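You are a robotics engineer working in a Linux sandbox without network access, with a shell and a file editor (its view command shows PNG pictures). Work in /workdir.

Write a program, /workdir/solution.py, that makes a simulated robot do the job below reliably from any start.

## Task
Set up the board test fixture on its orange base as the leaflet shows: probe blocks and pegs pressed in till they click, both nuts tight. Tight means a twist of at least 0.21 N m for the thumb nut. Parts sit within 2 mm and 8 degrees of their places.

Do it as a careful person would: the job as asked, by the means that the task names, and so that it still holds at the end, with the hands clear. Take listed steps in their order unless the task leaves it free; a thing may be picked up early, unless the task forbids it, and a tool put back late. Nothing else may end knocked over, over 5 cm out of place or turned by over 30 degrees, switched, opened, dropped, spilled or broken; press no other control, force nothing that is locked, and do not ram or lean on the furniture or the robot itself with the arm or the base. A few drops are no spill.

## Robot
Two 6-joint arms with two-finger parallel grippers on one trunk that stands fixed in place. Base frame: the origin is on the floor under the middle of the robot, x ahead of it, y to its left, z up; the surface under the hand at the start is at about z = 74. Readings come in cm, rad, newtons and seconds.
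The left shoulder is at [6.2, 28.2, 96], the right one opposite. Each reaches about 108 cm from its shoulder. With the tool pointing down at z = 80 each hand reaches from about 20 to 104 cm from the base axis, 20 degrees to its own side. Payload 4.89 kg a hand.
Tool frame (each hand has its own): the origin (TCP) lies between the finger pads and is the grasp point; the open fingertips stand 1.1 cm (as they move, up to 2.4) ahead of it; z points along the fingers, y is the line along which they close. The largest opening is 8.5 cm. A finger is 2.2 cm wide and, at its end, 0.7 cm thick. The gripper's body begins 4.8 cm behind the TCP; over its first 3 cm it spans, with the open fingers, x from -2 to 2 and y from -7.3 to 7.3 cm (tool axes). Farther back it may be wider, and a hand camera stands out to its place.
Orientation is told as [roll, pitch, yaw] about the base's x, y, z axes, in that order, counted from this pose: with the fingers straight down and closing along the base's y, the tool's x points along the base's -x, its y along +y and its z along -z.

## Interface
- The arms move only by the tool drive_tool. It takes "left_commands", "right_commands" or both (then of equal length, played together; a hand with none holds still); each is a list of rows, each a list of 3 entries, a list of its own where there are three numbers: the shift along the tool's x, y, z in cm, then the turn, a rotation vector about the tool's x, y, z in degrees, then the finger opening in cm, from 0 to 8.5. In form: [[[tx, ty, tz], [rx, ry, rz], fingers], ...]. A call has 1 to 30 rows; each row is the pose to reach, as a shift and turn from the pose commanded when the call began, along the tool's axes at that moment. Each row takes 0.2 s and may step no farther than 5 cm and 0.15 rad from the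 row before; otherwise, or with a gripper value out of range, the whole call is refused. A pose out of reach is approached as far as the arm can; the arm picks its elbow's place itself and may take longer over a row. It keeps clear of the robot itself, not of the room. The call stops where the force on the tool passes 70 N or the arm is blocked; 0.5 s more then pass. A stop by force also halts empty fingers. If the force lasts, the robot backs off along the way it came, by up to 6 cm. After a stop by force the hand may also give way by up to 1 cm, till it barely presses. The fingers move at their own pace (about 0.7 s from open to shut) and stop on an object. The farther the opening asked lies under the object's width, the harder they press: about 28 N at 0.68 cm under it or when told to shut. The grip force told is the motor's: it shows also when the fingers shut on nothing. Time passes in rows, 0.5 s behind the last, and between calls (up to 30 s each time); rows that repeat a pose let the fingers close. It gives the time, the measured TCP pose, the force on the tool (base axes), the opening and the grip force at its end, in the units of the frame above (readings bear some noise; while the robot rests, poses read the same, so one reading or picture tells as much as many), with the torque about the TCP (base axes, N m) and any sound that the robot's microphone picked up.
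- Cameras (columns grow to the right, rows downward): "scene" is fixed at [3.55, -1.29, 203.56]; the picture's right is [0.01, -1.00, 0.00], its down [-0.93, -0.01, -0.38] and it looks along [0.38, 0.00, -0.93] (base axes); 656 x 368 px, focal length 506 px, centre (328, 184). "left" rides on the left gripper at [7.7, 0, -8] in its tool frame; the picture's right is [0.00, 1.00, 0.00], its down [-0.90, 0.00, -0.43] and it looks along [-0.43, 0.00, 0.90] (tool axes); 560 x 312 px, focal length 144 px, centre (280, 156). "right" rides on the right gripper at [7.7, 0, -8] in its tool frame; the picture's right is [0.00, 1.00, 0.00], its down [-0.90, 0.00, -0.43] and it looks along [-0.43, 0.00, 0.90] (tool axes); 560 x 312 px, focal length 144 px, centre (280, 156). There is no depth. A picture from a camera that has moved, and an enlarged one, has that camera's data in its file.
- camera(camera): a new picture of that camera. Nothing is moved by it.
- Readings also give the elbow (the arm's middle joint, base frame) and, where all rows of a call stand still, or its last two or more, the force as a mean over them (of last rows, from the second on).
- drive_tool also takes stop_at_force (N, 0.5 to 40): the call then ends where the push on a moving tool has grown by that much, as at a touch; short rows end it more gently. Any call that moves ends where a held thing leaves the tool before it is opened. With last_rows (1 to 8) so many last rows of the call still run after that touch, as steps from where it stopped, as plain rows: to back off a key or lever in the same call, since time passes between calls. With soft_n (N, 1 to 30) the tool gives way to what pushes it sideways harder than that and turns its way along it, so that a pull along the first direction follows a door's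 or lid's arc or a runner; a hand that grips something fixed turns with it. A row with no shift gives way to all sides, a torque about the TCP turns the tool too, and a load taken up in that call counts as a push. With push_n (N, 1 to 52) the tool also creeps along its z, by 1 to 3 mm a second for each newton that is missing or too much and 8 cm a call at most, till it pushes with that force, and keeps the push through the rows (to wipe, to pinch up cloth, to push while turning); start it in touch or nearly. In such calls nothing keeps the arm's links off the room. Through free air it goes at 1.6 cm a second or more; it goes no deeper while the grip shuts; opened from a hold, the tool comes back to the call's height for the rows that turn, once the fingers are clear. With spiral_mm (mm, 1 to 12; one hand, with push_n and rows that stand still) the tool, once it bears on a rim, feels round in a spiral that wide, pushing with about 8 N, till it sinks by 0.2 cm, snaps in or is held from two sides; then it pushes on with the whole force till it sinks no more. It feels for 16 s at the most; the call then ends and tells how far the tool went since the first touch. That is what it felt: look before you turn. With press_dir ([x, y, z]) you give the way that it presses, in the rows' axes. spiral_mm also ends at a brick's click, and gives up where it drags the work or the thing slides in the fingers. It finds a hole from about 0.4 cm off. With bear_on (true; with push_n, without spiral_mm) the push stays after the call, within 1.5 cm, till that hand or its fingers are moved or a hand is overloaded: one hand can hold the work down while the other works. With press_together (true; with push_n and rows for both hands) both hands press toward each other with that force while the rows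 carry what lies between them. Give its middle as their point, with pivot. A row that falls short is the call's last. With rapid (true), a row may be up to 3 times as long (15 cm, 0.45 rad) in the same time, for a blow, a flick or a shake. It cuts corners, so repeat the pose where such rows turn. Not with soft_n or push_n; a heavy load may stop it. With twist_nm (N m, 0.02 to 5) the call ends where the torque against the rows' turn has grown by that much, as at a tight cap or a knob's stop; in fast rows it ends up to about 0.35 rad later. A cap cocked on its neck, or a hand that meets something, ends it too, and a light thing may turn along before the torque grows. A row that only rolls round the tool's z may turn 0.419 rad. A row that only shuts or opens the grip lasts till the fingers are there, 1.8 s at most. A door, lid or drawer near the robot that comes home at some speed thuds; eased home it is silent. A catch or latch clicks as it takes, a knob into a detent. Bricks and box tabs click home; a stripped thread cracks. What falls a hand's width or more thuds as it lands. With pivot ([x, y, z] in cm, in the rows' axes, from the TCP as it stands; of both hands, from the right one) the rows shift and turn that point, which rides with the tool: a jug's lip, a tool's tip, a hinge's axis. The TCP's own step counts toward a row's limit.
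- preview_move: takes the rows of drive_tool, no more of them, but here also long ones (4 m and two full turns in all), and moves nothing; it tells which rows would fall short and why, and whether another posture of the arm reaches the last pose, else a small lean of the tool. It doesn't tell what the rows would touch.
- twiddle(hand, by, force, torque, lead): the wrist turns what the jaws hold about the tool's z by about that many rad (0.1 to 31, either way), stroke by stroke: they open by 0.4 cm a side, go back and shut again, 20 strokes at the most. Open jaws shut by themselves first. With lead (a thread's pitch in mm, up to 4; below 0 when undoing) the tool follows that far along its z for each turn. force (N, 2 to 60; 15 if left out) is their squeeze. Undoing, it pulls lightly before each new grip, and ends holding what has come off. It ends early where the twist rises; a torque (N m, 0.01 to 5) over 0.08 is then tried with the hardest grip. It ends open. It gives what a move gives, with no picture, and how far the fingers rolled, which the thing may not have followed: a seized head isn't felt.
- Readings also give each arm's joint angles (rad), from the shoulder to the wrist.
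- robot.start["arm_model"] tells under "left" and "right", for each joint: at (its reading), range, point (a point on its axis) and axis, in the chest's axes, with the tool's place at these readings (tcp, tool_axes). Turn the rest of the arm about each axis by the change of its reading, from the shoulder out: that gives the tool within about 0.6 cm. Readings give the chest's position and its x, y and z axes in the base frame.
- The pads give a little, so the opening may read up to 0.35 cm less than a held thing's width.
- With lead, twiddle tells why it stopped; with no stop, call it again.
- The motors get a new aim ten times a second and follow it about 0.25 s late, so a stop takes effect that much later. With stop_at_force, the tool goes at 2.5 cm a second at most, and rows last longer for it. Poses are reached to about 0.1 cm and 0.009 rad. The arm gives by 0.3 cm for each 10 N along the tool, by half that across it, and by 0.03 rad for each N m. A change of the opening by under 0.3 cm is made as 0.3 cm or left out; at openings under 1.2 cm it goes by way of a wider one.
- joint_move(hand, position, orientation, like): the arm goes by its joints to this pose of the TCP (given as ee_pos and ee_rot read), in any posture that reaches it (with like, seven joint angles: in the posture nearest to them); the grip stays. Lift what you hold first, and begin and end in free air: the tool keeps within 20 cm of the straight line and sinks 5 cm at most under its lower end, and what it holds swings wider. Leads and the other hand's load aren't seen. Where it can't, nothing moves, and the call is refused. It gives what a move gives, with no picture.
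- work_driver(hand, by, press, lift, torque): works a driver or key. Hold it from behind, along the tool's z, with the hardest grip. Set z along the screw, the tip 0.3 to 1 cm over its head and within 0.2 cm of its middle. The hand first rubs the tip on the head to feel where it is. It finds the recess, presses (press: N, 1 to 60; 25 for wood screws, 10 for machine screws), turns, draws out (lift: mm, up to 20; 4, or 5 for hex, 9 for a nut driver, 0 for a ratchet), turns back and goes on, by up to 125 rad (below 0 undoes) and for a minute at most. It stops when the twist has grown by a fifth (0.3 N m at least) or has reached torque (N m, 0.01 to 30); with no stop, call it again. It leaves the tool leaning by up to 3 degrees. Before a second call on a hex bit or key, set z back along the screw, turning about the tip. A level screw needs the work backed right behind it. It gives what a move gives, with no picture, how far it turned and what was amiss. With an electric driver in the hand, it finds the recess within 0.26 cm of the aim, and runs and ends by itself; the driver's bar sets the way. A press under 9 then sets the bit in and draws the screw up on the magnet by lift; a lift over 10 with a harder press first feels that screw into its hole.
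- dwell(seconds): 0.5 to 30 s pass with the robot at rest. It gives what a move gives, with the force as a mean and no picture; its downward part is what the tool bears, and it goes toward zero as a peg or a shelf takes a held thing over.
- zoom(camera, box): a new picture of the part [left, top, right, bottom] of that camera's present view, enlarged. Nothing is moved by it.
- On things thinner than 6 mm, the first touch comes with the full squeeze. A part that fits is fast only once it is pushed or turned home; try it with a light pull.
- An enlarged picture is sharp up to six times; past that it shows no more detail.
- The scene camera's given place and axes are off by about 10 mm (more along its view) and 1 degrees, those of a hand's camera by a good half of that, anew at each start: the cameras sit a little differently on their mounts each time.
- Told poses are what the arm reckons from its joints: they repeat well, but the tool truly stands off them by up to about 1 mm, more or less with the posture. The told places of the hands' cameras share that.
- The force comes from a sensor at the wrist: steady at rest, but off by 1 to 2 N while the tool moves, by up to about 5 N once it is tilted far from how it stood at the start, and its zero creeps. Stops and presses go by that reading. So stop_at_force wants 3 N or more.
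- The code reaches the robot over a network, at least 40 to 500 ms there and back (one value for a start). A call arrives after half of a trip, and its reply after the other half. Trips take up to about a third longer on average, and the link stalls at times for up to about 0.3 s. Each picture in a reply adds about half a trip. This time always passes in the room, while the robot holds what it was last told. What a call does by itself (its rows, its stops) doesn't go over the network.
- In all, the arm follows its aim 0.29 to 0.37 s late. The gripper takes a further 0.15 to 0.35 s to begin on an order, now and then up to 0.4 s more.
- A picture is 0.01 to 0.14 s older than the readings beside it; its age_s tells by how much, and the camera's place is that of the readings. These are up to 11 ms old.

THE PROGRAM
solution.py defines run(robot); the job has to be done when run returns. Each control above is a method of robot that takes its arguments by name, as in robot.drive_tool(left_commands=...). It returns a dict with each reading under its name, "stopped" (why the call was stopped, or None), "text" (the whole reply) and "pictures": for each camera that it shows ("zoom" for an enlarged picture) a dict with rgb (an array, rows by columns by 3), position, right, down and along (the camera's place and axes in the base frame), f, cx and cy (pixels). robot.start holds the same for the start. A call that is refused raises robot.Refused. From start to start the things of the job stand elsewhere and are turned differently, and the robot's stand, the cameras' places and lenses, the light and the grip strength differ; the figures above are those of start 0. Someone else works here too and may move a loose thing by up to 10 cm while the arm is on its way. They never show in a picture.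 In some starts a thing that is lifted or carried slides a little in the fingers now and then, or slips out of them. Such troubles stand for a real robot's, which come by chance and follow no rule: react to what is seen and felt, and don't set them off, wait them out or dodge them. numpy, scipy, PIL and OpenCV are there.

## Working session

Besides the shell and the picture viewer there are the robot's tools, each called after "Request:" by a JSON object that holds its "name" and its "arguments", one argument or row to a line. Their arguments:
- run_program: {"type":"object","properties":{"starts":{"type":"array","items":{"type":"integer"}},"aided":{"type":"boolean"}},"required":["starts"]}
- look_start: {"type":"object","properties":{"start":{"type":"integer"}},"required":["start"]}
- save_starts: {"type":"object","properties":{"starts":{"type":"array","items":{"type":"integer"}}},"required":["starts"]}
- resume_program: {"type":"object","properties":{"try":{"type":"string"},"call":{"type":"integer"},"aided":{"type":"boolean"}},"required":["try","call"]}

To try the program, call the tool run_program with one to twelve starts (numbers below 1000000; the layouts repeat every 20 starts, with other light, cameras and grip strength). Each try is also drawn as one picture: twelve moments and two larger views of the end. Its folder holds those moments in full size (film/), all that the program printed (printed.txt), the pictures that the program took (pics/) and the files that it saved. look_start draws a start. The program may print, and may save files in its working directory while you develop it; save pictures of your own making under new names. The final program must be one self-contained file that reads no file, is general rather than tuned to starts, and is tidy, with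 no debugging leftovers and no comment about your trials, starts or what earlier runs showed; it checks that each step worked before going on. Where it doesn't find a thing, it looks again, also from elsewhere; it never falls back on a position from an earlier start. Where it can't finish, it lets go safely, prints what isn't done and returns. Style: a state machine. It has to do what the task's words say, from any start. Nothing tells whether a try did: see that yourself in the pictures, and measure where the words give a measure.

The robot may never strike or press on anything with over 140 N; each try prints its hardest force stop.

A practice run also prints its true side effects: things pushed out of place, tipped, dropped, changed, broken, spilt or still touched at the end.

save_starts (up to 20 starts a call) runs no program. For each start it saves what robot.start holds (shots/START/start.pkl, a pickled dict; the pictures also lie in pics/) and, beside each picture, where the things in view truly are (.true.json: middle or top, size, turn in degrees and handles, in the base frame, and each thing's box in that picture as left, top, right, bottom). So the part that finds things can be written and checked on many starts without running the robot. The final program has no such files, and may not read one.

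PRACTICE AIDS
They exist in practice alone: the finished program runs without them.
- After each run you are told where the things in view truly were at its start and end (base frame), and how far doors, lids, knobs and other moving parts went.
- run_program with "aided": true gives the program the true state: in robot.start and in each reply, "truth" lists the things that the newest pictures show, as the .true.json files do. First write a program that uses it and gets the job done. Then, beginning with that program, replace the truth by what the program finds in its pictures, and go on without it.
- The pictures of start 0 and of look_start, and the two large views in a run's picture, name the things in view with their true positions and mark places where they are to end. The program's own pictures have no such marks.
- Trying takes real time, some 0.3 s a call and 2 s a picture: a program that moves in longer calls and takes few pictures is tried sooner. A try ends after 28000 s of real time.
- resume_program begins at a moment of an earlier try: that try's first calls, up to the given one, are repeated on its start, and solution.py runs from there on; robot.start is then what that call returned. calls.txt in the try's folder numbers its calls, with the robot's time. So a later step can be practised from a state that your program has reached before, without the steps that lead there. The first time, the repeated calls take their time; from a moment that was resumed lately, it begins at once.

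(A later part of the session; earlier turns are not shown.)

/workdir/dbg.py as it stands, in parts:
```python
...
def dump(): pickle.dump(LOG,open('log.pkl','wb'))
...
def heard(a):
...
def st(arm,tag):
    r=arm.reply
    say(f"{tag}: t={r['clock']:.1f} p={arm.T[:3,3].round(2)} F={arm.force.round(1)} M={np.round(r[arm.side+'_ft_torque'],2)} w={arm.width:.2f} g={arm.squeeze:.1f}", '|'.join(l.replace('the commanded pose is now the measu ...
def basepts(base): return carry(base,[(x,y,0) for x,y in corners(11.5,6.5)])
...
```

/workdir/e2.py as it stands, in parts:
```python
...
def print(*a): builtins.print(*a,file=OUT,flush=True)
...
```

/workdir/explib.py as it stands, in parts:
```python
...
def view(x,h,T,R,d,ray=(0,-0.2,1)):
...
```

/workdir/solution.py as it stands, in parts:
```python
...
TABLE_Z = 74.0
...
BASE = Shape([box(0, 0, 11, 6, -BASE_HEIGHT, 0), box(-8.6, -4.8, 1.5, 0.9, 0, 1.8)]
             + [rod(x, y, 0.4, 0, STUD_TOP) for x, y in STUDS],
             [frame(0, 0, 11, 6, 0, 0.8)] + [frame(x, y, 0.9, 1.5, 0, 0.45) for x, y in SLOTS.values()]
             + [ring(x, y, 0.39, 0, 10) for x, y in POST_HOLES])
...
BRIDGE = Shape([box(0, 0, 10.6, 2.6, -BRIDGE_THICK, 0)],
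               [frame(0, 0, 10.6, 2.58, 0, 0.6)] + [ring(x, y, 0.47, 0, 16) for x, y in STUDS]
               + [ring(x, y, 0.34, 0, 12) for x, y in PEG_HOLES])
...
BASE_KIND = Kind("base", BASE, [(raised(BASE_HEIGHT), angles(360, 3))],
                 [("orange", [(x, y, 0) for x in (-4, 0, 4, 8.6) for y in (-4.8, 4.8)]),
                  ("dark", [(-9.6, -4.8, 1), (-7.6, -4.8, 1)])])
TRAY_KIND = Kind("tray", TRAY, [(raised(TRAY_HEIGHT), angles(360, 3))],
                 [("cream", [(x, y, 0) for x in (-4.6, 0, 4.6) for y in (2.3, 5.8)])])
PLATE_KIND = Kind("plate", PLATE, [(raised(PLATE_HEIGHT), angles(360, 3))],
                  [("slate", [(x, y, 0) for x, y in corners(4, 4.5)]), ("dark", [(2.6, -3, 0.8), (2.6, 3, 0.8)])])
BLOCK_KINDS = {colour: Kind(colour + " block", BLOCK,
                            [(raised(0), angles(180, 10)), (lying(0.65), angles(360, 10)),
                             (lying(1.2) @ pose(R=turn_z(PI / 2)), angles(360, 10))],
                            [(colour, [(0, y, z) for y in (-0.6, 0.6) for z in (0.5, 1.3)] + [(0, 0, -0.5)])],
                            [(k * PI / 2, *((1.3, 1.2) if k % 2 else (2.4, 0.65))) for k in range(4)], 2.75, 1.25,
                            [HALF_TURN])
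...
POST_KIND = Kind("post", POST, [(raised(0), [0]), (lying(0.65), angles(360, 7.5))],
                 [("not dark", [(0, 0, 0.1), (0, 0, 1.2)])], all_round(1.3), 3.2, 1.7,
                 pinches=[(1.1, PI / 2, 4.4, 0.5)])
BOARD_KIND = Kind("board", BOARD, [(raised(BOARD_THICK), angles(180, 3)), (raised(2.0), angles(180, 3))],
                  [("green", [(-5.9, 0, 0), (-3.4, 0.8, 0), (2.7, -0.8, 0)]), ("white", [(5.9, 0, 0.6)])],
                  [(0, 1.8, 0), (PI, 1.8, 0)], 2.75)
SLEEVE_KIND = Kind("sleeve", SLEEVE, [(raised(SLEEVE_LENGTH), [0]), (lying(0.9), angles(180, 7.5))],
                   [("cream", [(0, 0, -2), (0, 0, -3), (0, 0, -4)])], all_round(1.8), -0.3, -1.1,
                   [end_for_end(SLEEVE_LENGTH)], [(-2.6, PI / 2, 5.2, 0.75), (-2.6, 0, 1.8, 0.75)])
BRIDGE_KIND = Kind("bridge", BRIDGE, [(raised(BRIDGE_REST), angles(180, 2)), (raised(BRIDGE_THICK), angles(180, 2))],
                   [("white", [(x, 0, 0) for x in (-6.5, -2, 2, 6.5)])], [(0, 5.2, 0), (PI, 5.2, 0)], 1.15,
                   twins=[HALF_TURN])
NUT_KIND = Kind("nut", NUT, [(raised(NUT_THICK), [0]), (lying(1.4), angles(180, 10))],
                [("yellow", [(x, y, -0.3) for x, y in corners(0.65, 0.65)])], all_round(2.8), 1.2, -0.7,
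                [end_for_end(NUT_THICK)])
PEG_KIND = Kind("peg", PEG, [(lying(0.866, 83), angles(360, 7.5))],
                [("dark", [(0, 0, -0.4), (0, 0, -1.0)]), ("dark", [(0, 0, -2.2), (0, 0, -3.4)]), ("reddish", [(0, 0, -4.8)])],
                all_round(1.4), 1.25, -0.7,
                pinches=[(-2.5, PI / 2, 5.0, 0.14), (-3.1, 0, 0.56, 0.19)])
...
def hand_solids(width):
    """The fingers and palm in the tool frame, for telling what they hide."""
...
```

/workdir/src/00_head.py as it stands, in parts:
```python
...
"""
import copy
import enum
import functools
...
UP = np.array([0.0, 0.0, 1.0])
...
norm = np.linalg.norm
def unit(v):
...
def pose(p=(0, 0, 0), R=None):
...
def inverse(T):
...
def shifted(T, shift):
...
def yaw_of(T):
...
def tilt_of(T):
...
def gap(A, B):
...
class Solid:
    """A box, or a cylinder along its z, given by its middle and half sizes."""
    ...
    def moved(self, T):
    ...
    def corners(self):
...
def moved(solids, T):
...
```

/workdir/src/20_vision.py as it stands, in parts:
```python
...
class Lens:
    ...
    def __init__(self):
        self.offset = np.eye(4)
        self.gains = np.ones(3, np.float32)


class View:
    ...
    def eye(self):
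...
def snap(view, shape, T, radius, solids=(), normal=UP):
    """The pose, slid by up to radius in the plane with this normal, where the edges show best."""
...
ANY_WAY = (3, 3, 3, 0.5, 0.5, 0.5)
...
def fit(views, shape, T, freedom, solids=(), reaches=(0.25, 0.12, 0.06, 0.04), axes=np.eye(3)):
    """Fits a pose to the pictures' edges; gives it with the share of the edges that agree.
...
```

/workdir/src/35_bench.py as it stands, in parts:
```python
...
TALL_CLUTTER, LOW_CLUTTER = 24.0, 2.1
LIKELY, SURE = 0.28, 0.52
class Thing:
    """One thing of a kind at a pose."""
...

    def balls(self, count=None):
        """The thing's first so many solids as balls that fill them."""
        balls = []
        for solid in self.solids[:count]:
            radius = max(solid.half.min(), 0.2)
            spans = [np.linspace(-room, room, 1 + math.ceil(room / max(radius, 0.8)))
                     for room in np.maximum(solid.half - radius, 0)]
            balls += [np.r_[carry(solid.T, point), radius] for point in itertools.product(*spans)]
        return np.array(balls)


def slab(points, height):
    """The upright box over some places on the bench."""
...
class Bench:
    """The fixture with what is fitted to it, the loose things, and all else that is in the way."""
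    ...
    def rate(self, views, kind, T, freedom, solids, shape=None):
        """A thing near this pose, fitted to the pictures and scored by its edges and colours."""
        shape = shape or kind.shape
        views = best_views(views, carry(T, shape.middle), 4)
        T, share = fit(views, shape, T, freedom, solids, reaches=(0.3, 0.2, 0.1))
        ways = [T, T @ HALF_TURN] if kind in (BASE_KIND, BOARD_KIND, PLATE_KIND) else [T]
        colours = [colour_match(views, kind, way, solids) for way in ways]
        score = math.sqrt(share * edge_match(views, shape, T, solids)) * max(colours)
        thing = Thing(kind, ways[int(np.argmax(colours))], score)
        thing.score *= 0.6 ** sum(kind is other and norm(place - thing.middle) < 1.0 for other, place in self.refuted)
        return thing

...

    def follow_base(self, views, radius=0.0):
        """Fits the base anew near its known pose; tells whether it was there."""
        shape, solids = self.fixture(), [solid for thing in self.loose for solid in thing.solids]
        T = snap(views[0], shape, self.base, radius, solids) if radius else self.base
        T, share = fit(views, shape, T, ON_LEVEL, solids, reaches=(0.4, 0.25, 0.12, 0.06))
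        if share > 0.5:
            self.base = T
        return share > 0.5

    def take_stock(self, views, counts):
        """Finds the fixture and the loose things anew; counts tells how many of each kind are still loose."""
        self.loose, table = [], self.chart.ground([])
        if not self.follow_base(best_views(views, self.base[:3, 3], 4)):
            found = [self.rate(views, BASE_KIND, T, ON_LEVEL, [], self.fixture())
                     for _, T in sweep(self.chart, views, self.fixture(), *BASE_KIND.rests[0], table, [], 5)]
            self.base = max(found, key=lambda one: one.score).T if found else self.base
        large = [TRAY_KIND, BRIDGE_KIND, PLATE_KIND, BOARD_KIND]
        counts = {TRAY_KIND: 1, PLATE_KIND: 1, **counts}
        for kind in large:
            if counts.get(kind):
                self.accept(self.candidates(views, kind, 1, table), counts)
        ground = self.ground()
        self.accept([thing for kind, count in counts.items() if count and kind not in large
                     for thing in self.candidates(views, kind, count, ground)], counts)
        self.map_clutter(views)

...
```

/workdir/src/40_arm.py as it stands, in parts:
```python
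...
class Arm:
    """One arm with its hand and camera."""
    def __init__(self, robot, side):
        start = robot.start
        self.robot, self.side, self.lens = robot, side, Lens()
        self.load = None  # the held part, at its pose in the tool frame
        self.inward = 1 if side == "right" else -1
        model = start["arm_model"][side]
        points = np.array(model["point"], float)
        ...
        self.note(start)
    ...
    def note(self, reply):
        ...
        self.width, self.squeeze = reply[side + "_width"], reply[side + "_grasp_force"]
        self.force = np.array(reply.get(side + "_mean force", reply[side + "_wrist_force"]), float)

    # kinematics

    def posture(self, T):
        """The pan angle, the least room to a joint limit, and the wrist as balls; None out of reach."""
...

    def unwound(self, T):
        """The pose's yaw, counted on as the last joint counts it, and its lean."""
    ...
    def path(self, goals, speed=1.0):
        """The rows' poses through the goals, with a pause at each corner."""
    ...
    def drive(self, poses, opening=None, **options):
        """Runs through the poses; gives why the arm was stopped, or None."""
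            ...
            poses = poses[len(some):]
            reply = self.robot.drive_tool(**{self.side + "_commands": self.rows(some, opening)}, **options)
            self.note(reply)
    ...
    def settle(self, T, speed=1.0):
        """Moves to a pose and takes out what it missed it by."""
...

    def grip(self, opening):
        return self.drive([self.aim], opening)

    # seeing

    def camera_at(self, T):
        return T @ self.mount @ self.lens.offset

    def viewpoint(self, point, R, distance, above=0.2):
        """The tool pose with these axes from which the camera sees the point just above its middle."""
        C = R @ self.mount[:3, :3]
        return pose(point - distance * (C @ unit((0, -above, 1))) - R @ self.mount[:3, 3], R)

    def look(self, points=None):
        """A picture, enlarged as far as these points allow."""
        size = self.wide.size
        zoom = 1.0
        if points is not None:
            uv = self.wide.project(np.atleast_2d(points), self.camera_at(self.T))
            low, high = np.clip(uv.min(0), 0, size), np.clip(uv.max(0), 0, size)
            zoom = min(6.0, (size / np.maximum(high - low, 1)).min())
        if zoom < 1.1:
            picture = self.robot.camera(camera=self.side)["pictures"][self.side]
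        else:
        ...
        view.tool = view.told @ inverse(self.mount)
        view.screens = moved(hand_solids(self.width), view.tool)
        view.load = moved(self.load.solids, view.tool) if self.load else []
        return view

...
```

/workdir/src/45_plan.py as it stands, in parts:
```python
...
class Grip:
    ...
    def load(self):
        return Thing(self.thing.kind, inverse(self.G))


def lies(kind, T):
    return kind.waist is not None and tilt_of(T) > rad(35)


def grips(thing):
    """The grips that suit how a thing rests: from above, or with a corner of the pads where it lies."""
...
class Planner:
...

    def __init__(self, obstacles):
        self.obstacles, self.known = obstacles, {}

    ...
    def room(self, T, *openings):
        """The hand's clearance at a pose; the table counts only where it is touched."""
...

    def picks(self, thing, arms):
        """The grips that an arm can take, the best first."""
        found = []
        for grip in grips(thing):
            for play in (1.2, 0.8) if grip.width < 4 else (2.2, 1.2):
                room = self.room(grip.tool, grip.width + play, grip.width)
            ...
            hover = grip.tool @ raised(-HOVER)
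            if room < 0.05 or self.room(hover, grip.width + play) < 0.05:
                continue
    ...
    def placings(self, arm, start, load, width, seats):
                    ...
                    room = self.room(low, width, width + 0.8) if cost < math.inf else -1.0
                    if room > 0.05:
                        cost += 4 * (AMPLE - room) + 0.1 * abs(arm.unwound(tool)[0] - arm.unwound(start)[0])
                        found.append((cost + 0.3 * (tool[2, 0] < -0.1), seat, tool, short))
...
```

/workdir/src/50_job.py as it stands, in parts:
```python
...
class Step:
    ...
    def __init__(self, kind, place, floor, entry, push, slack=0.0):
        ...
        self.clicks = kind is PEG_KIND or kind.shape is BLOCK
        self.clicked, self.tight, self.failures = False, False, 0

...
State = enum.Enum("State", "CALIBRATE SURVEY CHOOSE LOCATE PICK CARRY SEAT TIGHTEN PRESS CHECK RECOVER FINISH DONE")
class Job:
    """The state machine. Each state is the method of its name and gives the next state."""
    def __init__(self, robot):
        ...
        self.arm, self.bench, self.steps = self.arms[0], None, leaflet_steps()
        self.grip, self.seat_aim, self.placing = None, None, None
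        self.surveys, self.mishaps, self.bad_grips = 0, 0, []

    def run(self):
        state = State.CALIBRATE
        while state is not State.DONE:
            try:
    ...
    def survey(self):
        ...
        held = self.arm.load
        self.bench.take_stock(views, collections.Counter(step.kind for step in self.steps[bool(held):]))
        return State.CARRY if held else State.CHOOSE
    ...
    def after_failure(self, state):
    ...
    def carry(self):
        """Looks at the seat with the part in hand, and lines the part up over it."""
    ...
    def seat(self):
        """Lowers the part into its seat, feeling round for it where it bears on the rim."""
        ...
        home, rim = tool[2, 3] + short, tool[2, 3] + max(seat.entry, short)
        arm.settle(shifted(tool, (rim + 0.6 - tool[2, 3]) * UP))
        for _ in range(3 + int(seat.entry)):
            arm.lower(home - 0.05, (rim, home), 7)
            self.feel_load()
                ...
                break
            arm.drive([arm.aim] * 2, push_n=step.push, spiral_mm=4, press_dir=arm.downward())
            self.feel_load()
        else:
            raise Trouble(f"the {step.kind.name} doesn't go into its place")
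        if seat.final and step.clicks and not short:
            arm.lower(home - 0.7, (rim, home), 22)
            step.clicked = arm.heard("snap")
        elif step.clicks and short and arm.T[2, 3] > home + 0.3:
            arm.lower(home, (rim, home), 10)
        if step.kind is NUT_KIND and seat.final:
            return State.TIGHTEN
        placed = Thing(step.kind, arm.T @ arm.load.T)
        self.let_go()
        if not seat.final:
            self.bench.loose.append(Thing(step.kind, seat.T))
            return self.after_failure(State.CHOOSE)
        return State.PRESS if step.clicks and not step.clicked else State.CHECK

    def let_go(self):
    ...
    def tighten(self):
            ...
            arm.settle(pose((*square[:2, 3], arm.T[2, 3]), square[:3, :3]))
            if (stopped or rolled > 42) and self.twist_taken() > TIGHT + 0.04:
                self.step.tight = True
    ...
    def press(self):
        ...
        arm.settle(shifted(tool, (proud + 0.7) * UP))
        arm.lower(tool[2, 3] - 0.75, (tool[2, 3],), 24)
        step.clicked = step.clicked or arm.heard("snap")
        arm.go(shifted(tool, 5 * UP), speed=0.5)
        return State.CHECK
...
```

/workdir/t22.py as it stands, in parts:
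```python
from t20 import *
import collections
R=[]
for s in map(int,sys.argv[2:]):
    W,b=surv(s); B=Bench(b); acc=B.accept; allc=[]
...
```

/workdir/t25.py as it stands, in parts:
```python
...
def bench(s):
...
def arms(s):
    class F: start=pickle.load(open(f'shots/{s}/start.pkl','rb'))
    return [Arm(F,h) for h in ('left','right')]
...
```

```bash
cd /workdir && python - <<'EOF'
import re
def sub(path, old, new, count=1):
    s=open(path).read()
    assert old in s, (path, old)
    open(path,'w').write(s.replace(old,new,count))
sub('src/00_head.py','import copy\n','import collections\nimport copy\n')
sub('src/20_vision.py','''        self.offset = np.eye(4)
        self.gains''','''        self.offset, self.known = np.eye(4), False
        self.gains''')
# ---- arm
sub('src/40_arm.py','''        self.load = None  # the held part, at its pose in the tool frame
''','''        self.load = None  # the held part, at its pose in the tool frame
        self.clicks = 0
''')
sub('src/40_arm.py','''        self.force = np.array(reply.get(side + "_mean force", reply[side + "_wrist_force"]), float)
''','''        self.force = np.array(reply.get(side + "_mean force", reply[side + "_wrist_force"]), float)
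        self.clicks += "snap" in reply.get("text", "")
''')
sub('src/40_arm.py','''    def unwound(self, T):''','''    def within_reach(self, T):
        """The pose, drawn back toward the shoulder as far as needed."""
        back = unit((self.root - T[:3, 3]) * (1, 1, 0))
        poses = (shifted(T, k * back) for k in range(25))
        return next((one for one in poses if self.posture(one) is not None), T)

    def unwound(self, T):''')
sub('src/40_arm.py','''    def grip(self, opening):
        return self.drive([self.aim], opening)
''','''    def grip(self, opening):
        return self.drive([self.aim], opening)

    def lower(self, z, levels, force):
        """Goes straight down to z or till the force is met, slowly near these levels."""
        heights = [self.aim[2, 3]]
        while heights[-1] > z:
            near = min(abs(heights[-1] - 0.2 - level) for level in levels) < 0.9
            heights.append(max(z, heights[-1] - (0.13 if near else 0.45)))
        return self.drive([shifted(self.aim, (h - heights[0]) * UP) for h in heights[1:]], stop_at_force=force)

    def feel_round(self, push):
        """Presses down and feels round in a spiral for a hole."""
        self.drive([self.aim] * 2, push_n=push, spiral_mm=4, press_dir=(self.aim[:3, :3].T @ -UP).tolist())

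    def twiddle(self, **options):
        self.note(self.robot.twiddle(hand=self.side, **options))
        self.aim, self.opening = self.T, min(self.width, 8.5)

    def twist(self):
        """The torque about the upright, as a mean of several readings."""
        return float(np.mean([self.robot.dwell(seconds=0.5)[self.side + "_ft_torque"][2] for _ in range(4)]))
''')
sub('src/40_arm.py','''    def look(self, points=None):
        """A picture, enlarged as far as these points allow."""''','''    def look(self, points=None, at_load=False):
        """A picture, enlarged as far as these points allow."""''')
sub('src/40_arm.py','''        view.screens = moved(hand_solids(self.width), view.tool)
        view.load = moved(self.load.solids, view.tool) if self.load else []
''','''        view.screens = moved(hand_solids(self.width) + (self.load.solids if self.load and not at_load else []), view.tool)
''')
# ---- bench
sub('src/35_bench.py','''    def balls(self, count=None):''','''    def top(self, margin):
        """The corners of the top of its first solid, with a margin."""
        solid = self.solids[0]
        return carry(solid.T, [(x, y, solid.half[2]) for x, y in corners(*(solid.half[:2] + margin))])

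    def balls(self, count=None):''')
sub('src/35_bench.py','''    def take_stock(self, views, counts):''','''    def follow_fixture(self, views, radius):
        """As follow_base, and fits the bridge as well, since it has some play on its studs."""
        if not self.follow_base(views, radius):
            return False
        for part in self.fitted:
            if part.kind is BRIDGE_KIND:
                above = [solid for other in self.fitted if other.T[2, 3] > part.T[2, 3] for solid in other.solids]
                T, share = fit(views, BRIDGE, self.base @ part.T, (0.3, 0.3, 0, 0, 0, 0.02),
                               moved(above + BASE.solids, self.base))
                part.T = inverse(self.base) @ T if share > 0.5 else part.T
        return True

    def refit(self, thing, views):
        """Fits a loose thing anew from close by; tells whether it is still there."""
        kind, solids = thing.kind, self.solids(thing)
        starts = [thing.T] + [snap(view, kind.shape, thing.T, 0.8, solids) for view in views[-1:]]
        level = (1, 1, 0.1, 0, 0, 0.3)
        found = [(self.rate(views, kind, T, freedom, solids), freedom) for T in starts for freedom in (level, ANY_WAY)]
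        best, freedom = max(found, key=lambda one: one[0].score * (1.15 if one[1] is level and kind is not BOARD_KIND else 1))
        if best.score < LIKELY or norm(best.middle - thing.middle) > 1.5:
            self.refuted.append((kind, thing.middle))
            return False
        thing.T, thing.score = fit(views, kind.shape, best.T, freedom, solids, reaches=(0.08, 0.05))[0], best.score
        return True

    def misfit(self, thing, views):
        """Fits a part that should be in its place, and gives how far off it is; None if it isn't there."""
        place, solids = thing.T, self.solids()
        found = [self.rate(views, thing.kind, shifted(place, z * UP), (0.1, 0.1, 0.5, 0, 0, 0.05), solids)
                 for z in (0, 0.45, 0.9)]
        best = max(found, key=lambda one: one.score)
        thing.score = best.score
        if best.score < LIKELY or (thing.kind is BOARD_KIND and best.T[:3, 0] @ place[:3, 0] < 0):
            return None
        thing.T = best.T
        return gap(best.T, place)

    def lift(self, thing):
        """Notes that a thing has been taken up; what a large one lay on stays behind."""
        self.loose.remove(thing)
        if thing.kind in (BOARD_KIND, BRIDGE_KIND) and thing.T[2, 3] > TABLE_Z + 1.5:
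            self.clutter.append(slab(thing.top(0)[:, :2], LOW_CLUTTER))

    def take_stock(self, views, counts):''')
# ---- plan
sub('src/45_plan.py','''        return Thing(self.thing.kind, inverse(self.G))
''','''        return Thing(self.thing.kind, inverse(self.G))

    def follow(self, change):
        """Goes along with a change of the thing's pose."""
        self.T, self.tool = change @ self.T, change @ self.tool
''')
sub('src/45_plan.py','''    def __init__(self, obstacles):
        self.obstacles, self.known = obstacles, {}''','''    def __init__(self, obstacles, least_room):
        self.obstacles, self.least_room, self.known = obstacles, least_room, {}''')
sub('src/45_plan.py','''    def picks(self, thing, arms):
        """The grips that an arm can take, the best first."""
        found = []
        for grip in grips(thing):
''','''    def picks(self, thing, arms, tilts=None):
        """The grips that an arm can take, the best first; with tilts, only those at one of them."""
        found = []
        for grip in grips(thing):
            if tilts and not np.isclose(grip.tilt, tilts).any():
                continue
''')
sub('src/45_plan.py','''            if room < 0.05 or self.room(hover, grip.width + play) < 0.05:''','''            if min(room, self.room(hover, grip.width + play)) < self.least_room:''')
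sub('src/45_plan.py','''                    if room > 0.05:
                        cost +=''','''                    if room > self.least_room:
                        cost +=''')
# ---- job
sub('src/50_job.py','''        self.clicked, self.tight, self.failures = False, False, 0''','''        self.clicked, self.tight, self.failures, self.relays = False, False, 0, 0''')
sub('src/50_job.py','''        self.grip, self.seat_aim, self.placing = None, None, None''','''        self.grip, self.seat_aim, self.placing, self.left_at = None, None, None, None''')
sub('src/50_job.py','''        arm.settle(shifted(tool, (rim + 0.6 - tool[2, 3]) * UP))
''','''        arm.settle(shifted(tool, (rim + 0.6 - tool[2, 3]) * UP))
        clicks = arm.clicks
''')
sub('src/50_job.py','''            arm.drive([arm.aim] * 2, push_n=step.push, spiral_mm=4, press_dir=arm.downward())
''','''            arm.feel_round(step.push)
''')
sub('src/50_job.py','''        if seat.final and step.clicks and not short:
            arm.lower(home - 0.7, (rim, home), 22)
            step.clicked = arm.heard("snap")
''','''        if seat.final and step.clicks and not short:
            if arm.clicks == clicks:
                arm.lower(home - 0.7, (rim, home), 22)
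            step.clicked = arm.clicks > clicks
''')
sub('src/50_job.py','''        placed = Thing(step.kind, arm.T @ arm.load.T)
        self.let_go()
        if not seat.final:
            self.bench.loose.append(Thing(step.kind, seat.T))
            return self.after_failure(State.CHOOSE)
''','''        self.left_at = arm.T @ arm.load.T
        self.let_go()
        if not seat.final:
            self.bench.loose.append(Thing(step.kind, seat.T))
            step.relays += 1
            return State.CHOOSE if step.relays < 3 else self.after_failure(State.CHOOSE)
''')
sub('src/50_job.py','''        arm.lower(tool[2, 3] - 0.75, (tool[2, 3],), 24)
        step.clicked = step.clicked or arm.heard("snap")
''','''        clicks = arm.clicks
        arm.lower(tool[2, 3] - 0.75, (tool[2, 3],), 24)
        step.clicked = step.clicked or arm.clicks > clicks
''')
EOF
cat > dev.py <<'EOF'

import pickle, builtins, os, time, traceback
OUT = open("log.txt", "w")
np.set_printoptions(precision=2, suppress=True, linewidth=200)
def say(*a): builtins.print(*a, file=OUT, flush=True)
def P(T): return f"{T[:3,3]} yaw {np.degrees(yaw_of(T)):.1f} tilt {np.degrees(tilt_of(T)):.1f}"
LOG, CALLS, NOW = [], [], dict(state='', job=None, n=0, clock=0.0)
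SKIP = ('left', 'right', 'chest', 'clock')
class Proxy:
    def __init__(self, robot):
        self._r = robot; self.start = robot.start; self.Refused = robot.Refused
    def __getattr__(self, name):
        f = getattr(self._r, name)
        def call(**kw):
            NOW['n'] += 1
            r = f(**kw)
            job = NOW['job']; side = job.arm.side if job else 'left'
            NOW['clock'] = r.get('clock', NOW['clock'])
            rec = {k: v for k, v in r.items() if k not in ('pictures',)}
            rec.update(n=NOW['n'], name=name, state=NOW['state'], side=side,
                       load=(job.arm.load.kind.name, job.arm.load.T.copy()) if job and job.arm.load else None)
            CALLS.append(rec)
            if name not in ('camera', 'zoom') and side + '_ee_pos' in r:
                extra = '|'.join(l for l in r['text'].split('\n') if l and not l.startswith(SKIP) and not l.startswith('truth'))
                extra = extra.replace('the commanded pose is now the measured one', '').replace("the commanded pose now lies on the row's line, as far along as the tool got", '').replace('the force on the tool changed by as much as was asked', 'force')
                opts = {k: v for k, v in kw.items() if not k.endswith('_commands') and k != 'press_dir'}
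                rows = max([len(v) for k, v in kw.items() if k.endswith('_commands')] + [0])
                say(f"      #{NOW['n']} {name} {rows} {opts or ''} t={r['clock']:.0f} {side[0]} p={np.array(r[side+'_ee_pos'])} F={np.round(r[side+'_wrist_force'],1)} Mz={r[side+'_ft_torque'][2]:.2f} w={r[side+'_width']:.2f} g={r[side+'_grasp_force']:.0f} {extra[:300]}")
            return r
        return call
_look = Arm.look
def look(self, *a, **k):
    v = _look(self, *a, **k)
    job = NOW['job']
    LOG.append(dict(name=NOW['state'], n=NOW['n'], side=self.side, jpg=cv2.imencode('.png', v.rgb)[1], told=v.told, f=v.f, centre=v.centre, tool=v.tool,
                    width=self.width, load=(self.load.kind.name, self.load.T.copy()) if self.load else None, offset=self.lens.offset.copy(), gains=self.lens.gains.copy(),
                    step=job.steps[0].kind.name if job.steps else '', base=job.bench.base.copy() if job.bench else None,
                    fitted=[(t.kind.name, t.T.copy()) for t in job.bench.fitted] if job.bench else [],
                    loose=[(t.kind.name, t.T.copy()) for t in job.bench.loose] if job.bench else []))
    say(f"      #{NOW['n']} pic {len(LOG)-1} {self.side}")
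    return v
Arm.look = look
def traced(cls, name, show):
    f = getattr(cls, name)
    def g(self, *a, **k):
        r = f(self, *a, **k)
        say('    ' + name + ': ' + show(self, r, *a))
        return r
    setattr(cls, name, g)
traced(Bench, 'refit', lambda b, r, t, v: f"{r} {t.kind.name} {P(t.T)} score {t.score:.2f}")
traced(Bench, 'misfit', lambda b, r, t, v: f"{r} {t.kind.name} {P(t.T)} score {t.score:.2f}")
traced(Bench, 'follow_base', lambda b, r, *a: f"{r} {P(b.base)}")
traced(Bench, 'take_stock', lambda b, r, *a: ''.join(f"\n        {t.kind.name} {P(t.T)} {t.score:.2f}" for t in b.loose))
traced(Job, 'plan', lambda j, r, *a: f"{r}" + (f" {j.grip.arm.side} {j.grip.thing.kind.name} at {j.grip.thing.middle} tilt {np.degrees(j.grip.tilt):.0f} w {j.grip.width} open {j.grip.opening:.1f} cost {j.grip.cost:.2f} final {j.seat_aim.final} {j.seat_aim.T[:3,3]}" if r else ''))
traced(Job, 'twist_taken', lambda j, r: f"{r:.3f}")
def wrap_state(name):
    f = getattr(Job, name)
    def g(self):
        NOW['state'] = name; NOW['job'] = self
        say(f"== {name} [{self.steps[0].kind.name if self.steps else ''} {22-len(self.steps)}] t={NOW['clock']:.0f} cpu={time.process_time():.0f} call={NOW['n']}")
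        if os.path.exists('/workdir/STOP'): raise KeyboardInterrupt
        if name == 'choose':
            SNAP[NOW['n']] = snapshot(self)
        return f(self)
    setattr(Job, name, g)
SNAP = {}
def snapshot(job):
    b = job.bench
    return dict(base=b.base, fitted=[(t.kind.name, t.T) for t in b.fitted], loose=[(t.kind.name, t.T, t.score) for t in b.loose],
                clutter=[(s.T, s.half) for s in b.clutter], free=b.free_spots, steps=len(job.steps),
                lens=[(a.lens.offset, a.lens.gains) for a in job.arms], aims=[(a.aim, a.opening) for a in job.arms], chart=b.chart.low)
for _s in State:
    if _s is not State.DONE: wrap_state(_s.name.lower())
Job.tell = lambda self, text: say('!! ' + text)
KINDS = {k.name: k for k in [BASE_KIND, TRAY_KIND, PLATE_KIND, POST_KIND, BOARD_KIND, SLEEVE_KIND, BRIDGE_KIND, NUT_KIND, PEG_KIND, *BLOCK_KINDS.values()]}
def restore(robot, folder, call, s):
    snap_ = pickle.load(open(f'/workdir/runs/{folder}/snap.pkl', 'rb'))[call]
    proxy = Proxy(robot); now = robot.dwell(seconds=0.5)
    proxy.start = pickle.load(open(f'/workdir/runs/{folder}/start.pkl', 'rb'))
    job = Job(proxy)
    for a, (off, gains), (aim, op) in zip(job.arms, snap_['lens'], snap_['aims']):
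        a.lens.offset, a.lens.gains, a.lens.known = off, gains, True
        a.note(now); a.aim, a.opening = aim, op
    b = job.bench = Bench(pose((*(snap_['chart'] + (32, 48)), 77.2))); b.base = snap_['base']
    b.fitted = [Thing(KINDS[n], T) for n, T in snap_['fitted']]
    b.loose = [Thing(KINDS[n], T, sc) for n, T, sc in snap_['loose']]
    b.clutter = [Solid(T, h) for T, h in snap_['clutter']]; b.free_spots = snap_['free']
    job.steps = job.steps[len(job.steps) - snap_['steps']:]; job.surveys = 1
    NOW['n'] = call + 1
    return job, proxy
def run(robot):
    try:
        if os.path.exists('/workdir/RESUME'):
            folder, call = open('/workdir/RESUME').read().split()[:2]
            job, proxy = restore(robot, folder, int(call), 0)
            first = State.CHOOSE
        else:
            proxy = Proxy(robot); job = Job(proxy); first = State.CALIBRATE
        pickle.dump(proxy.start, open('start.pkl', 'wb'))
        NOW['job'] = job
        if os.path.exists('/workdir/hook.py'): exec(open('/workdir/hook.py').read(), globals())
        job.run(first)
        say('END left', len(job.steps), 'clock', NOW['clock'])
    except BaseException:
        say(traceback.format_exc())
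    finally:
        pickle.dump(LOG, open('log.pkl', 'wb')); pickle.dump(CALLS, open('calls.pkl', 'wb')); pickle.dump(SNAP, open('snap.pkl', 'wb'))
EOF
python - <<'EOF'
s=open('/workdir/src/50_job.py').read()
s=s.replace('''    def run(self):
        state = State.CALIBRATE
''','''    def run(self, state=State.CALIBRATE):
''')
open('/workdir/src/50_job.py','w').write(s)
EOF
python build.py dev.py && python -m pyflakes solution.py 2>/dev/null | head; ls runs | tail -3; ls runs/015_start0 | head -20; head -5 runs/015_start0/calls.txt; cat sh.py
```

```text
016_start0
017_start0
018_start0
calls.txt
film
film.png
log.pkl
log.txt
pics
printed.txt
solution.py
1 1.8 s drive_tool
2 5.6 s drive_tool
3 5.7 s zoom
4 7.0 s drive_tool
5 8.4 s drive_tool
import sys,pickle,glob,numpy as np,cv2
from mont import mont
run=sorted(glob.glob(f'runs/{int(sys.argv[1]):03d}_*'))[0] if sys.argv[1].isdigit() else sys.argv[1]
LOG=pickle.load(open(run+'/log.pkl','rb'))
if isinstance(LOG,tuple): LOG=LOG[0]
cols=int(sys.argv[2]); sc=float(sys.argv[3])
sel=sys.argv[4:]
ims=[]
for k,d in enumerate(LOG):
    if not sel or str(k) in sel or d['name'] in sel or any('-' in s and s[0].isdigit() and int(s.split('-')[0])<=k<=int(s.split('-')[1]) for s in sel):
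        im=np.ascontiguousarray(d['rgb']).copy(); cv2.putText(im,f"{k} {d['name']}",(3,14),0,0.55,(255,255,0),1); ims.append(im)
print(len(LOG),len(ims)); mont(ims,'v/a.png',cols,sc)
```

Request:
{"name": "run_program", "arguments": {
  "starts": [0],
  "aided": true
}}

```text
start 0: the program ran to its end; ended at 1614 s after 769 calls; force stops 0; side effects: none; picture: runs/019_start0/film.png
truly, at the start (base frame, cm): fixture base middle [63.7, -2.0, 79.6], turned -90.0 degrees; support post middle [53.8, 20.5, 79.0], turned -90.0 degrees; support post middle [58.4, 20.5, 79.0], turned -90.0 degrees; support post middle [63.0, 20.5, 79.0], turned -90.0 degrees; support post middle [67.6, 20.5, 79.0], turned -90.0 degrees; main board middle [69.5, -24.6, 76.4], turned 158.0 degrees; pressure bridge middle [44.9, -2.3, 76.3], turned -87.0 degrees; spacer sleeve middle [77.4, -6.2, 76.6], turned -59.0 degrees; spacer sleeve middle [43.4, -24.1, 76.6], turned 101.0 degrees; blue probe block middle [53.8, 16.0, 78.7], turned -90.0 degrees; red probe block middle [58.4, 16.0, 78.7], turned -90.0 degrees; green probe block middle [63.0, 16.0, 78.7], turned -90.0 degrees; yellow probe block middle [67.6, 16.0, 78.7], turned -90.0 degrees; pressure peg middle [53.5, 9.5, 74.6], turned 61.0 degrees; pressure peg middle [47.1, 16.4, 74.6], turned 114.0 degrees; pressure peg middle [75.2, 20.0, 74.6], turned -150.0 degrees
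truly, at the end (base frame, cm): fixture base middle [66.4, 5.3, 81.7], turned -101.0 degrees; support post middle [63.3, 0.1, 79.2], turned -78.0 degrees; support post middle [67.4, -0.7, 79.1], turned -33.0 degrees; support post middle [69.6, 10.9, 81.4], turned -104.0 degrees; support post middle [65.5, 11.7, 81.6], turned -76.0 degrees; main board middle [66.5, 5.0, 82.4], turned -101.0 degrees; pressure bridge middle [66.5, 4.6, 84.9], turned -101.0 degrees; spacer sleeve middle [64.8, -3.7, 80.1], turned -62.0 degrees; spacer sleeve middle [68.1, 14.1, 83.7], turned 87.0 degrees; blue probe block middle [67.1, 4.4, 79.7], turned -101.0 degrees; red probe block middle [67.9, 8.6, 80.6], turned -101.0 degrees; green probe block middle [65.0, 2.6, 79.4], turned -101.0 degrees; yellow probe block middle [65.8, 6.8, 80.3], turned -101.0 degrees; pressure peg middle [53.5, 9.5, 74.6], turned 61.0 degrees; pressure peg middle [47.1, 16.4, 74.6], turned 114.0 degrees; pressure peg middle [75.2, 20.0, 74.6], turned -150.0 degrees
Not done: the nut at [-9.2  0. ] on the base.
Not done: the nut at [9.2 0. ] on the base.
Not done: the peg at [-4.  -1.6] on the base.
Not done: the peg at [-4.   1.6] on the base.
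Not done: the peg at [ 4.  -1.6] on the base.
Not done: the peg at [4.  1.6] on the base.
```

View /workdir/runs/019_start0/film.png

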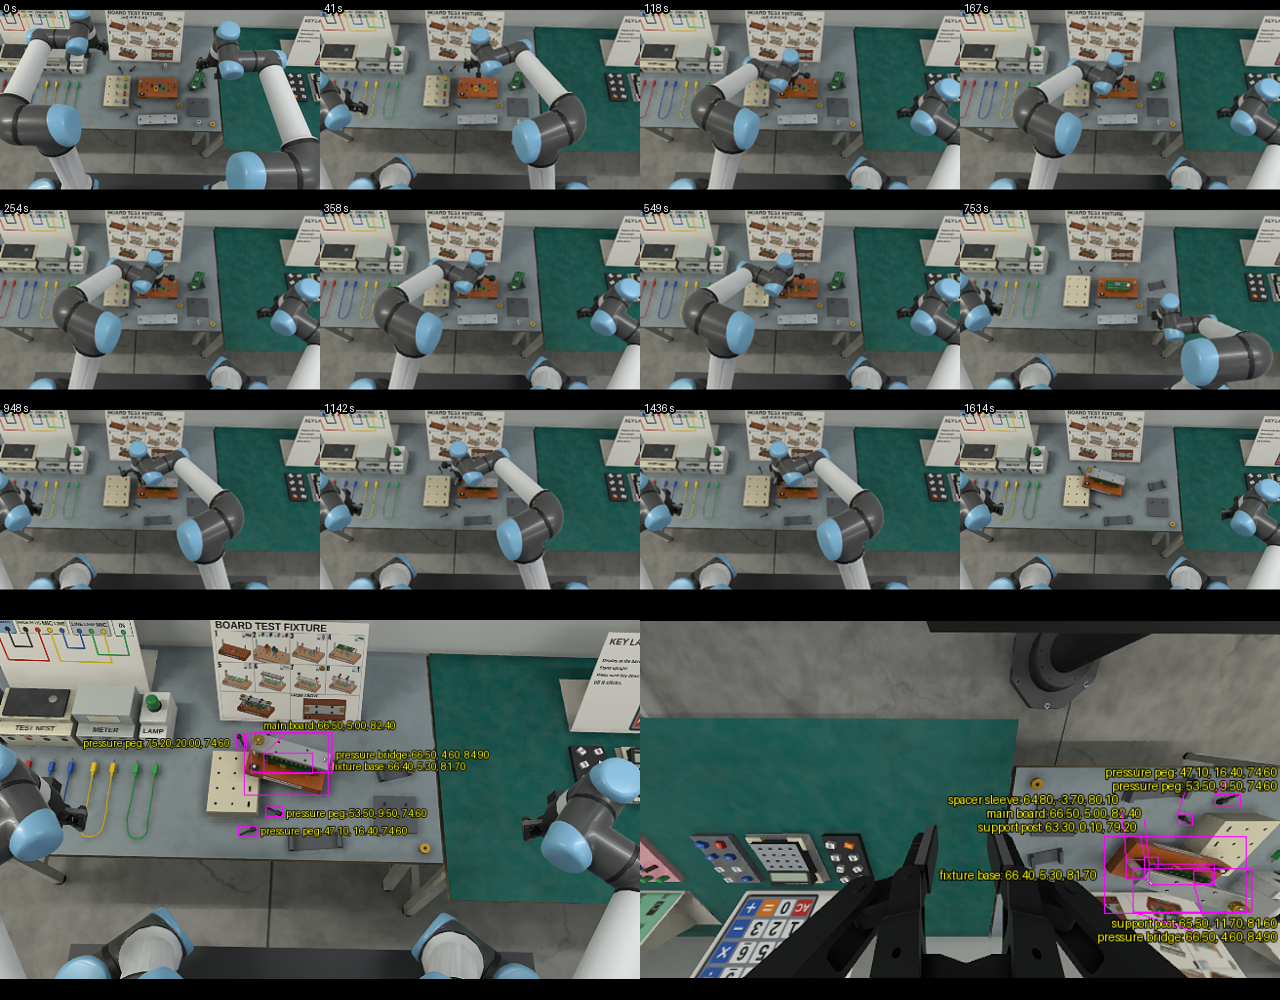

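```bash
cd /workdir; grep -v '^      #' runs/019_start0/log.txt | grep -v '^        ' | cut -c1-170 | head -150
```

```text
== calibrate [red block 4] t=0 cpu=0 call=0
== survey [red block 4] t=41 cpu=2 call=28
    follow_base: True [63.85 -1.92 77.2 ] yaw -90.7 tilt 0.0
    take_stock: 
== choose [red block 4] t=57 cpu=22 call=47
    plan: True left red block at [58.57 16.04 78.65] tilt 0 w 2.4 open 3.2 cost 2.05 final True [64.69  1.37 77.2 ]
== locate [red block 4] t=57 cpu=22 call=47
    refit: True red block [58.54 15.99 77.75] yaw 89.2 tilt 0.0 score 0.75
    plan: True left red block at [58.54 15.99 78.5 ] tilt 0 w 2.4 open 3.2 cost 2.23 final True [64.69  1.37 77.2 ]
    refit: True red block [58.45 15.94 78.02] yaw 89.2 tilt 0.0 score 0.68
== pick [red block 4] t=86 cpu=22 call=52
== carry [red block 4] t=94 cpu=22 call=57
    follow_base: True [63.76 -2.03 77.2 ] yaw -90.8 tilt 0.0
== seat [red block 4] t=99 cpu=22 call=60
== check [red block 4] t=119 cpu=22 call=68
    misfit: 0.06996955675663136 red block [64.57  1.29 77.15] yaw -91.0 tilt 0.0 score 0.65
== choose [yellow block 5] t=119 cpu=23 call=69
    plan: True left yellow block at [67.78 15.92 78.65] tilt 0 w 2.4 open 3.2 cost 1.63 final True [62.98 -0.92 77.2 ]
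== locate [yellow block 5] t=119 cpu=23 call=69
    refit: True yellow block [67.68 15.97 77.82] yaw 89.4 tilt 0.0 score 0.79
    plan: True left yellow block at [67.68 15.97 78.57] tilt 0 w 2.4 open 3.2 cost 1.93 final True [62.98 -0.92 77.2 ]
    refit: True yellow block [67.66 15.95 78.1 ] yaw 90.5 tilt 0.0 score 0.60
== pick [yellow block 5] t=124 cpu=23 call=73
== carry [yellow block 5] t=132 cpu=23 call=78
    follow_base: True [63.75 -1.89 77.2 ] yaw -90.7 tilt 0.0
== seat [yellow block 5] t=136 cpu=23 call=81
!! seat: the yellow block doesn't go into its place
== recover [yellow block 5] t=165 cpu=23 call=89
== carry [yellow block 5] t=168 cpu=23 call=91
    follow_base: True [63.76 -2.04 77.2 ] yaw -90.8 tilt 0.0
== seat [yellow block 5] t=171 cpu=23 call=94
!! seat: the yellow block doesn't go into its place
== recover [yellow block 5] t=200 cpu=23 call=103
== carry [yellow block 5] t=203 cpu=23 call=105
    follow_base: True [63.76 -2.04 77.2 ] yaw -90.9 tilt 0.0
== seat [yellow block 5] t=207 cpu=23 call=108
!! seat: the yellow block doesn't go into its place
== recover [yellow block 5] t=234 cpu=23 call=115
== carry [yellow block 5] t=237 cpu=23 call=117
    follow_base: True [63.77 -2.02 77.2 ] yaw -90.8 tilt 0.0
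== seat [yellow block 5] t=241 cpu=24 call=120
!! seat: the yellow block doesn't go into its place
== recover [yellow block 5] t=271 cpu=24 call=127
== carry [yellow block 5] t=274 cpu=24 call=129
    follow_base: True [63.78 -2.04 77.2 ] yaw -90.9 tilt 0.0
== seat [yellow block 5] t=278 cpu=24 call=132
!! seat: the yellow block doesn't go into its place
== recover [yellow block 5] t=303 cpu=24 call=139
== carry [yellow block 5] t=306 cpu=24 call=141
    follow_base: True [63.77 -2.05 77.2 ] yaw -90.8 tilt 0.0
== seat [yellow block 5] t=310 cpu=24 call=144
!! seat: the yellow block doesn't go into its place
== recover [yellow block 5] t=339 cpu=24 call=151
== carry [yellow block 5] t=342 cpu=24 call=153
    follow_base: True [63.76 -2.04 77.2 ] yaw -90.9 tilt 0.0
== seat [yellow block 5] t=345 cpu=24 call=156
!! seat: the yellow block doesn't go into its place
== recover [yellow block 5] t=373 cpu=24 call=163
== carry [yellow block 5] t=376 cpu=24 call=165
    follow_base: True [63.77 -2.05 77.2 ] yaw -90.9 tilt 0.0
== seat [yellow block 5] t=380 cpu=24 call=168
== check [yellow block 5] t=405 cpu=24 call=177
    misfit: 0.15328601335892053 yellow block [62.92 -0.8  77.25] yaw -90.8 tilt 0.0 score 0.78
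== choose [blue block 6] t=405 cpu=24 call=178
    plan: True left blue block at [53.96 16.09 78.65] tilt 0 w 2.4 open 3.6 cost 1.13 final True [64.55 -3.16 77.2 ]
== locate [blue block 6] t=405 cpu=24 call=178
    refit: True blue block [53.73 16.2  77.72] yaw 89.0 tilt 0.0 score 0.82
    plan: True left blue block at [53.73 16.2  78.47] tilt 0 w 2.4 open 3.2 cost 2.33 final True [64.55 -3.16 77.2 ]
    refit: True blue block [53.86 16.06 77.88] yaw 89.2 tilt 0.0 score 0.60
== pick [blue block 6] t=410 cpu=25 call=182
== carry [blue block 6] t=422 cpu=25 call=190
    follow_base: True [63.79 -2.04 77.2 ] yaw -90.9 tilt 0.0
== seat [blue block 6] t=426 cpu=25 call=193
== check [blue block 6] t=446 cpu=25 call=201
    misfit: 0.10920345125638789 blue block [64.6  -3.06 77.16] yaw -90.7 tilt 0.0 score 0.77
== choose [green block 7] t=446 cpu=25 call=202
    plan: True left green block at [63.16 15.99 78.65] tilt 0 w 2.4 open 3.6 cost 1.15 final True [62.94 -5.33 77.2 ]
== locate [green block 7] t=446 cpu=25 call=202
    refit: True green block [62.93 16.19 77.72] yaw 89.1 tilt 0.0 score 0.82
    plan: True left green block at [62.93 16.19 78.47] tilt 0 w 2.4 open 3.2 cost 2.32 final True [62.94 -5.33 77.2 ]
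    refit: True green block [63.04 16.05 77.9 ] yaw 89.4 tilt 0.0 score 0.61
== pick [green block 7] t=451 cpu=26 call=206
== carry [green block 7] t=460 cpu=26 call=212
    follow_base: True [63.76 -2.03 77.2 ] yaw -90.8 tilt 0.0
== seat [green block 7] t=465 cpu=26 call=215
!! seat: the green block doesn't go into its place
== recover [green block 7] t=494 cpu=26 call=222
== carry [green block 7] t=497 cpu=26 call=224
    follow_base: True [63.8  -2.06 77.2 ] yaw -90.9 tilt 0.0
== seat [green block 7] t=501 cpu=26 call=227
== check [green block 7] t=521 cpu=26 call=236
    misfit: 0.04626409465554058 green block [62.96 -5.3  77.19] yaw -90.7 tilt 0.0 score 0.76
== choose [post 8] t=521 cpu=26 call=237
    plan: True left post at [67.84 20.46 79.  ] tilt 0 w 1.3 open 2.5 cost 0.47 final True [61.79  3.97 77.2 ]
== locate [post 8] t=521 cpu=27 call=237
    refit: True post [67.73 20.43 77.89] yaw 92.2 tilt 0.0 score 0.60
    plan: True left post at [67.73 20.43 78.99] tilt 0 w 1.3 open 2.5 cost 0.07 final True [61.79  3.97 77.2 ]
    refit: True post [67.71 20.4  77.97] yaw 78.0 tilt 0.0 score 0.50
== pick [post 8] t=527 cpu=28 call=241
== carry [post 8] t=537 cpu=28 call=248
    follow_base: True [63.73 -1.94 77.2 ] yaw -90.7 tilt 0.0
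== seat [post 8] t=542 cpu=28 call=251
== check [post 8] t=552 cpu=28 call=257
    misfit: 0.07577997655130791 post [61.67  4.06 77.14] yaw -90.7 tilt 0.0 score 0.72
== choose [post 9] t=552 cpu=28 call=258
    plan: True left post at [63.26 20.56 79.  ] tilt 0 w 1.3 open 2.5 cost 0.48 final True [65.91  4.03 77.2 ]
== locate [post 9] t=552 cpu=28 call=258
    refit: True post [63.12 20.48 77.91] yaw 84.9 tilt 0.0 score 0.60
    plan: True left post at [63.12 20.48 79.01] tilt 0 w 1.3 open 2.5 cost 0.07 final True [65.91  4.03 77.2 ]
    refit: True post [63.05 20.44 78.12] yaw 93.5 tilt 0.0 score 0.60
== pick [post 9] t=557 cpu=29 call=262
== carry [post 9] t=565 cpu=29 call=267
    follow_base: True [63.76 -2.04 77.2 ] yaw -90.7 tilt 0.0
== seat [post 9] t=570 cpu=29 call=270
== check [post 9] t=579 cpu=29 call=275
    misfit: 0.10781206983651975 post [65.9   4.02 77.14] yaw -90.7 tilt 0.0 score 0.79
== choose [post 10] t=579 cpu=29 call=276
    plan: True left post at [53.99 20.63 79.  ] tilt 0 w 1.3 open 2.5 cost 0.58 final True [61.58 -8.01 77.2 ]
== locate [post 10] t=579 cpu=29 call=276
    refit: True post [53.74 20.65 77.9 ] yaw 82.7 tilt 0.0 score 0.51
    plan: True left post at [53.74 20.65 79.  ] tilt 0 w 1.3 open 2.5 cost 0.11 final True [61.58 -8.01 77.2 ]
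    refit: True post [53.86 20.57 78.05] yaw 76.9 tilt 0.0 score 0.41
== pick [post 10] t=584 cpu=30 call=280
== carry [post 10] t=594 cpu=30 call=287
    follow_base: True [63.76 -2.05 77.2 ] yaw -90.8 tilt 0.0
== seat [post 10] t=599 cpu=30 call=290
== check [post 10] t=609 cpu=30 call=297
    misfit: 0.09574061296517897 post [61.66 -8.01 77.22] yaw -90.8 tilt 0.0 score 0.79
== choose [post 11] t=609 cpu=30 call=298
    plan: False
!! No post is within reach; looking again.
== survey [post 11] t=609 cpu=30 call=298
    follow_base: True [63.75 -1.99 77.2 ] yaw -90.8 tilt 0.0
    take_stock: 
== choose [post 11] t=624 cpu=44 call=317
    plan: True left post at [65.92 49.38 74.65] tilt 90 w 1.3 open 2.5 cost 0.41 final False [65.34 39.33 74.65]
== locate [post 11] t=624 cpu=45 call=317
    refit: False post [64.83 49.49 74.65] yaw 174.1 tilt 90.0 score 0.47
!! The post is not where it was seen; looking again.
== survey [post 11] t=645 cpu=45 call=320
    follow_base: True [63.8  -1.96 77.2 ] yaw -90.6 tilt 0.0
    take_stock: 
== choose [post 11] t=659 cpu=59 call=339
    plan: True left post at [58.57 20.49 79.  ] tilt 0 w 1.3 open 2.5 cost 0.25 final True [65.83 -7.98 77.2 ]
== locate [post 11] t=659 cpu=60 call=339
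    refit: True post [58.39 20.48 77.93] yaw 89.9 tilt 0.0 score 0.62
    plan: True left post at [58.39 20.48 79.03] tilt 0 w 1.3 open 2.5 cost 0.06 final True [65.83 -7.98 77.2 ]
    refit: True post [58.37 20.49 78.16] yaw 89.2 tilt 0.0 score 0.51
== pick [post 11] t=682 cpu=60 call=344
== carry [post 11] t=690 cpu=60 call=349
```

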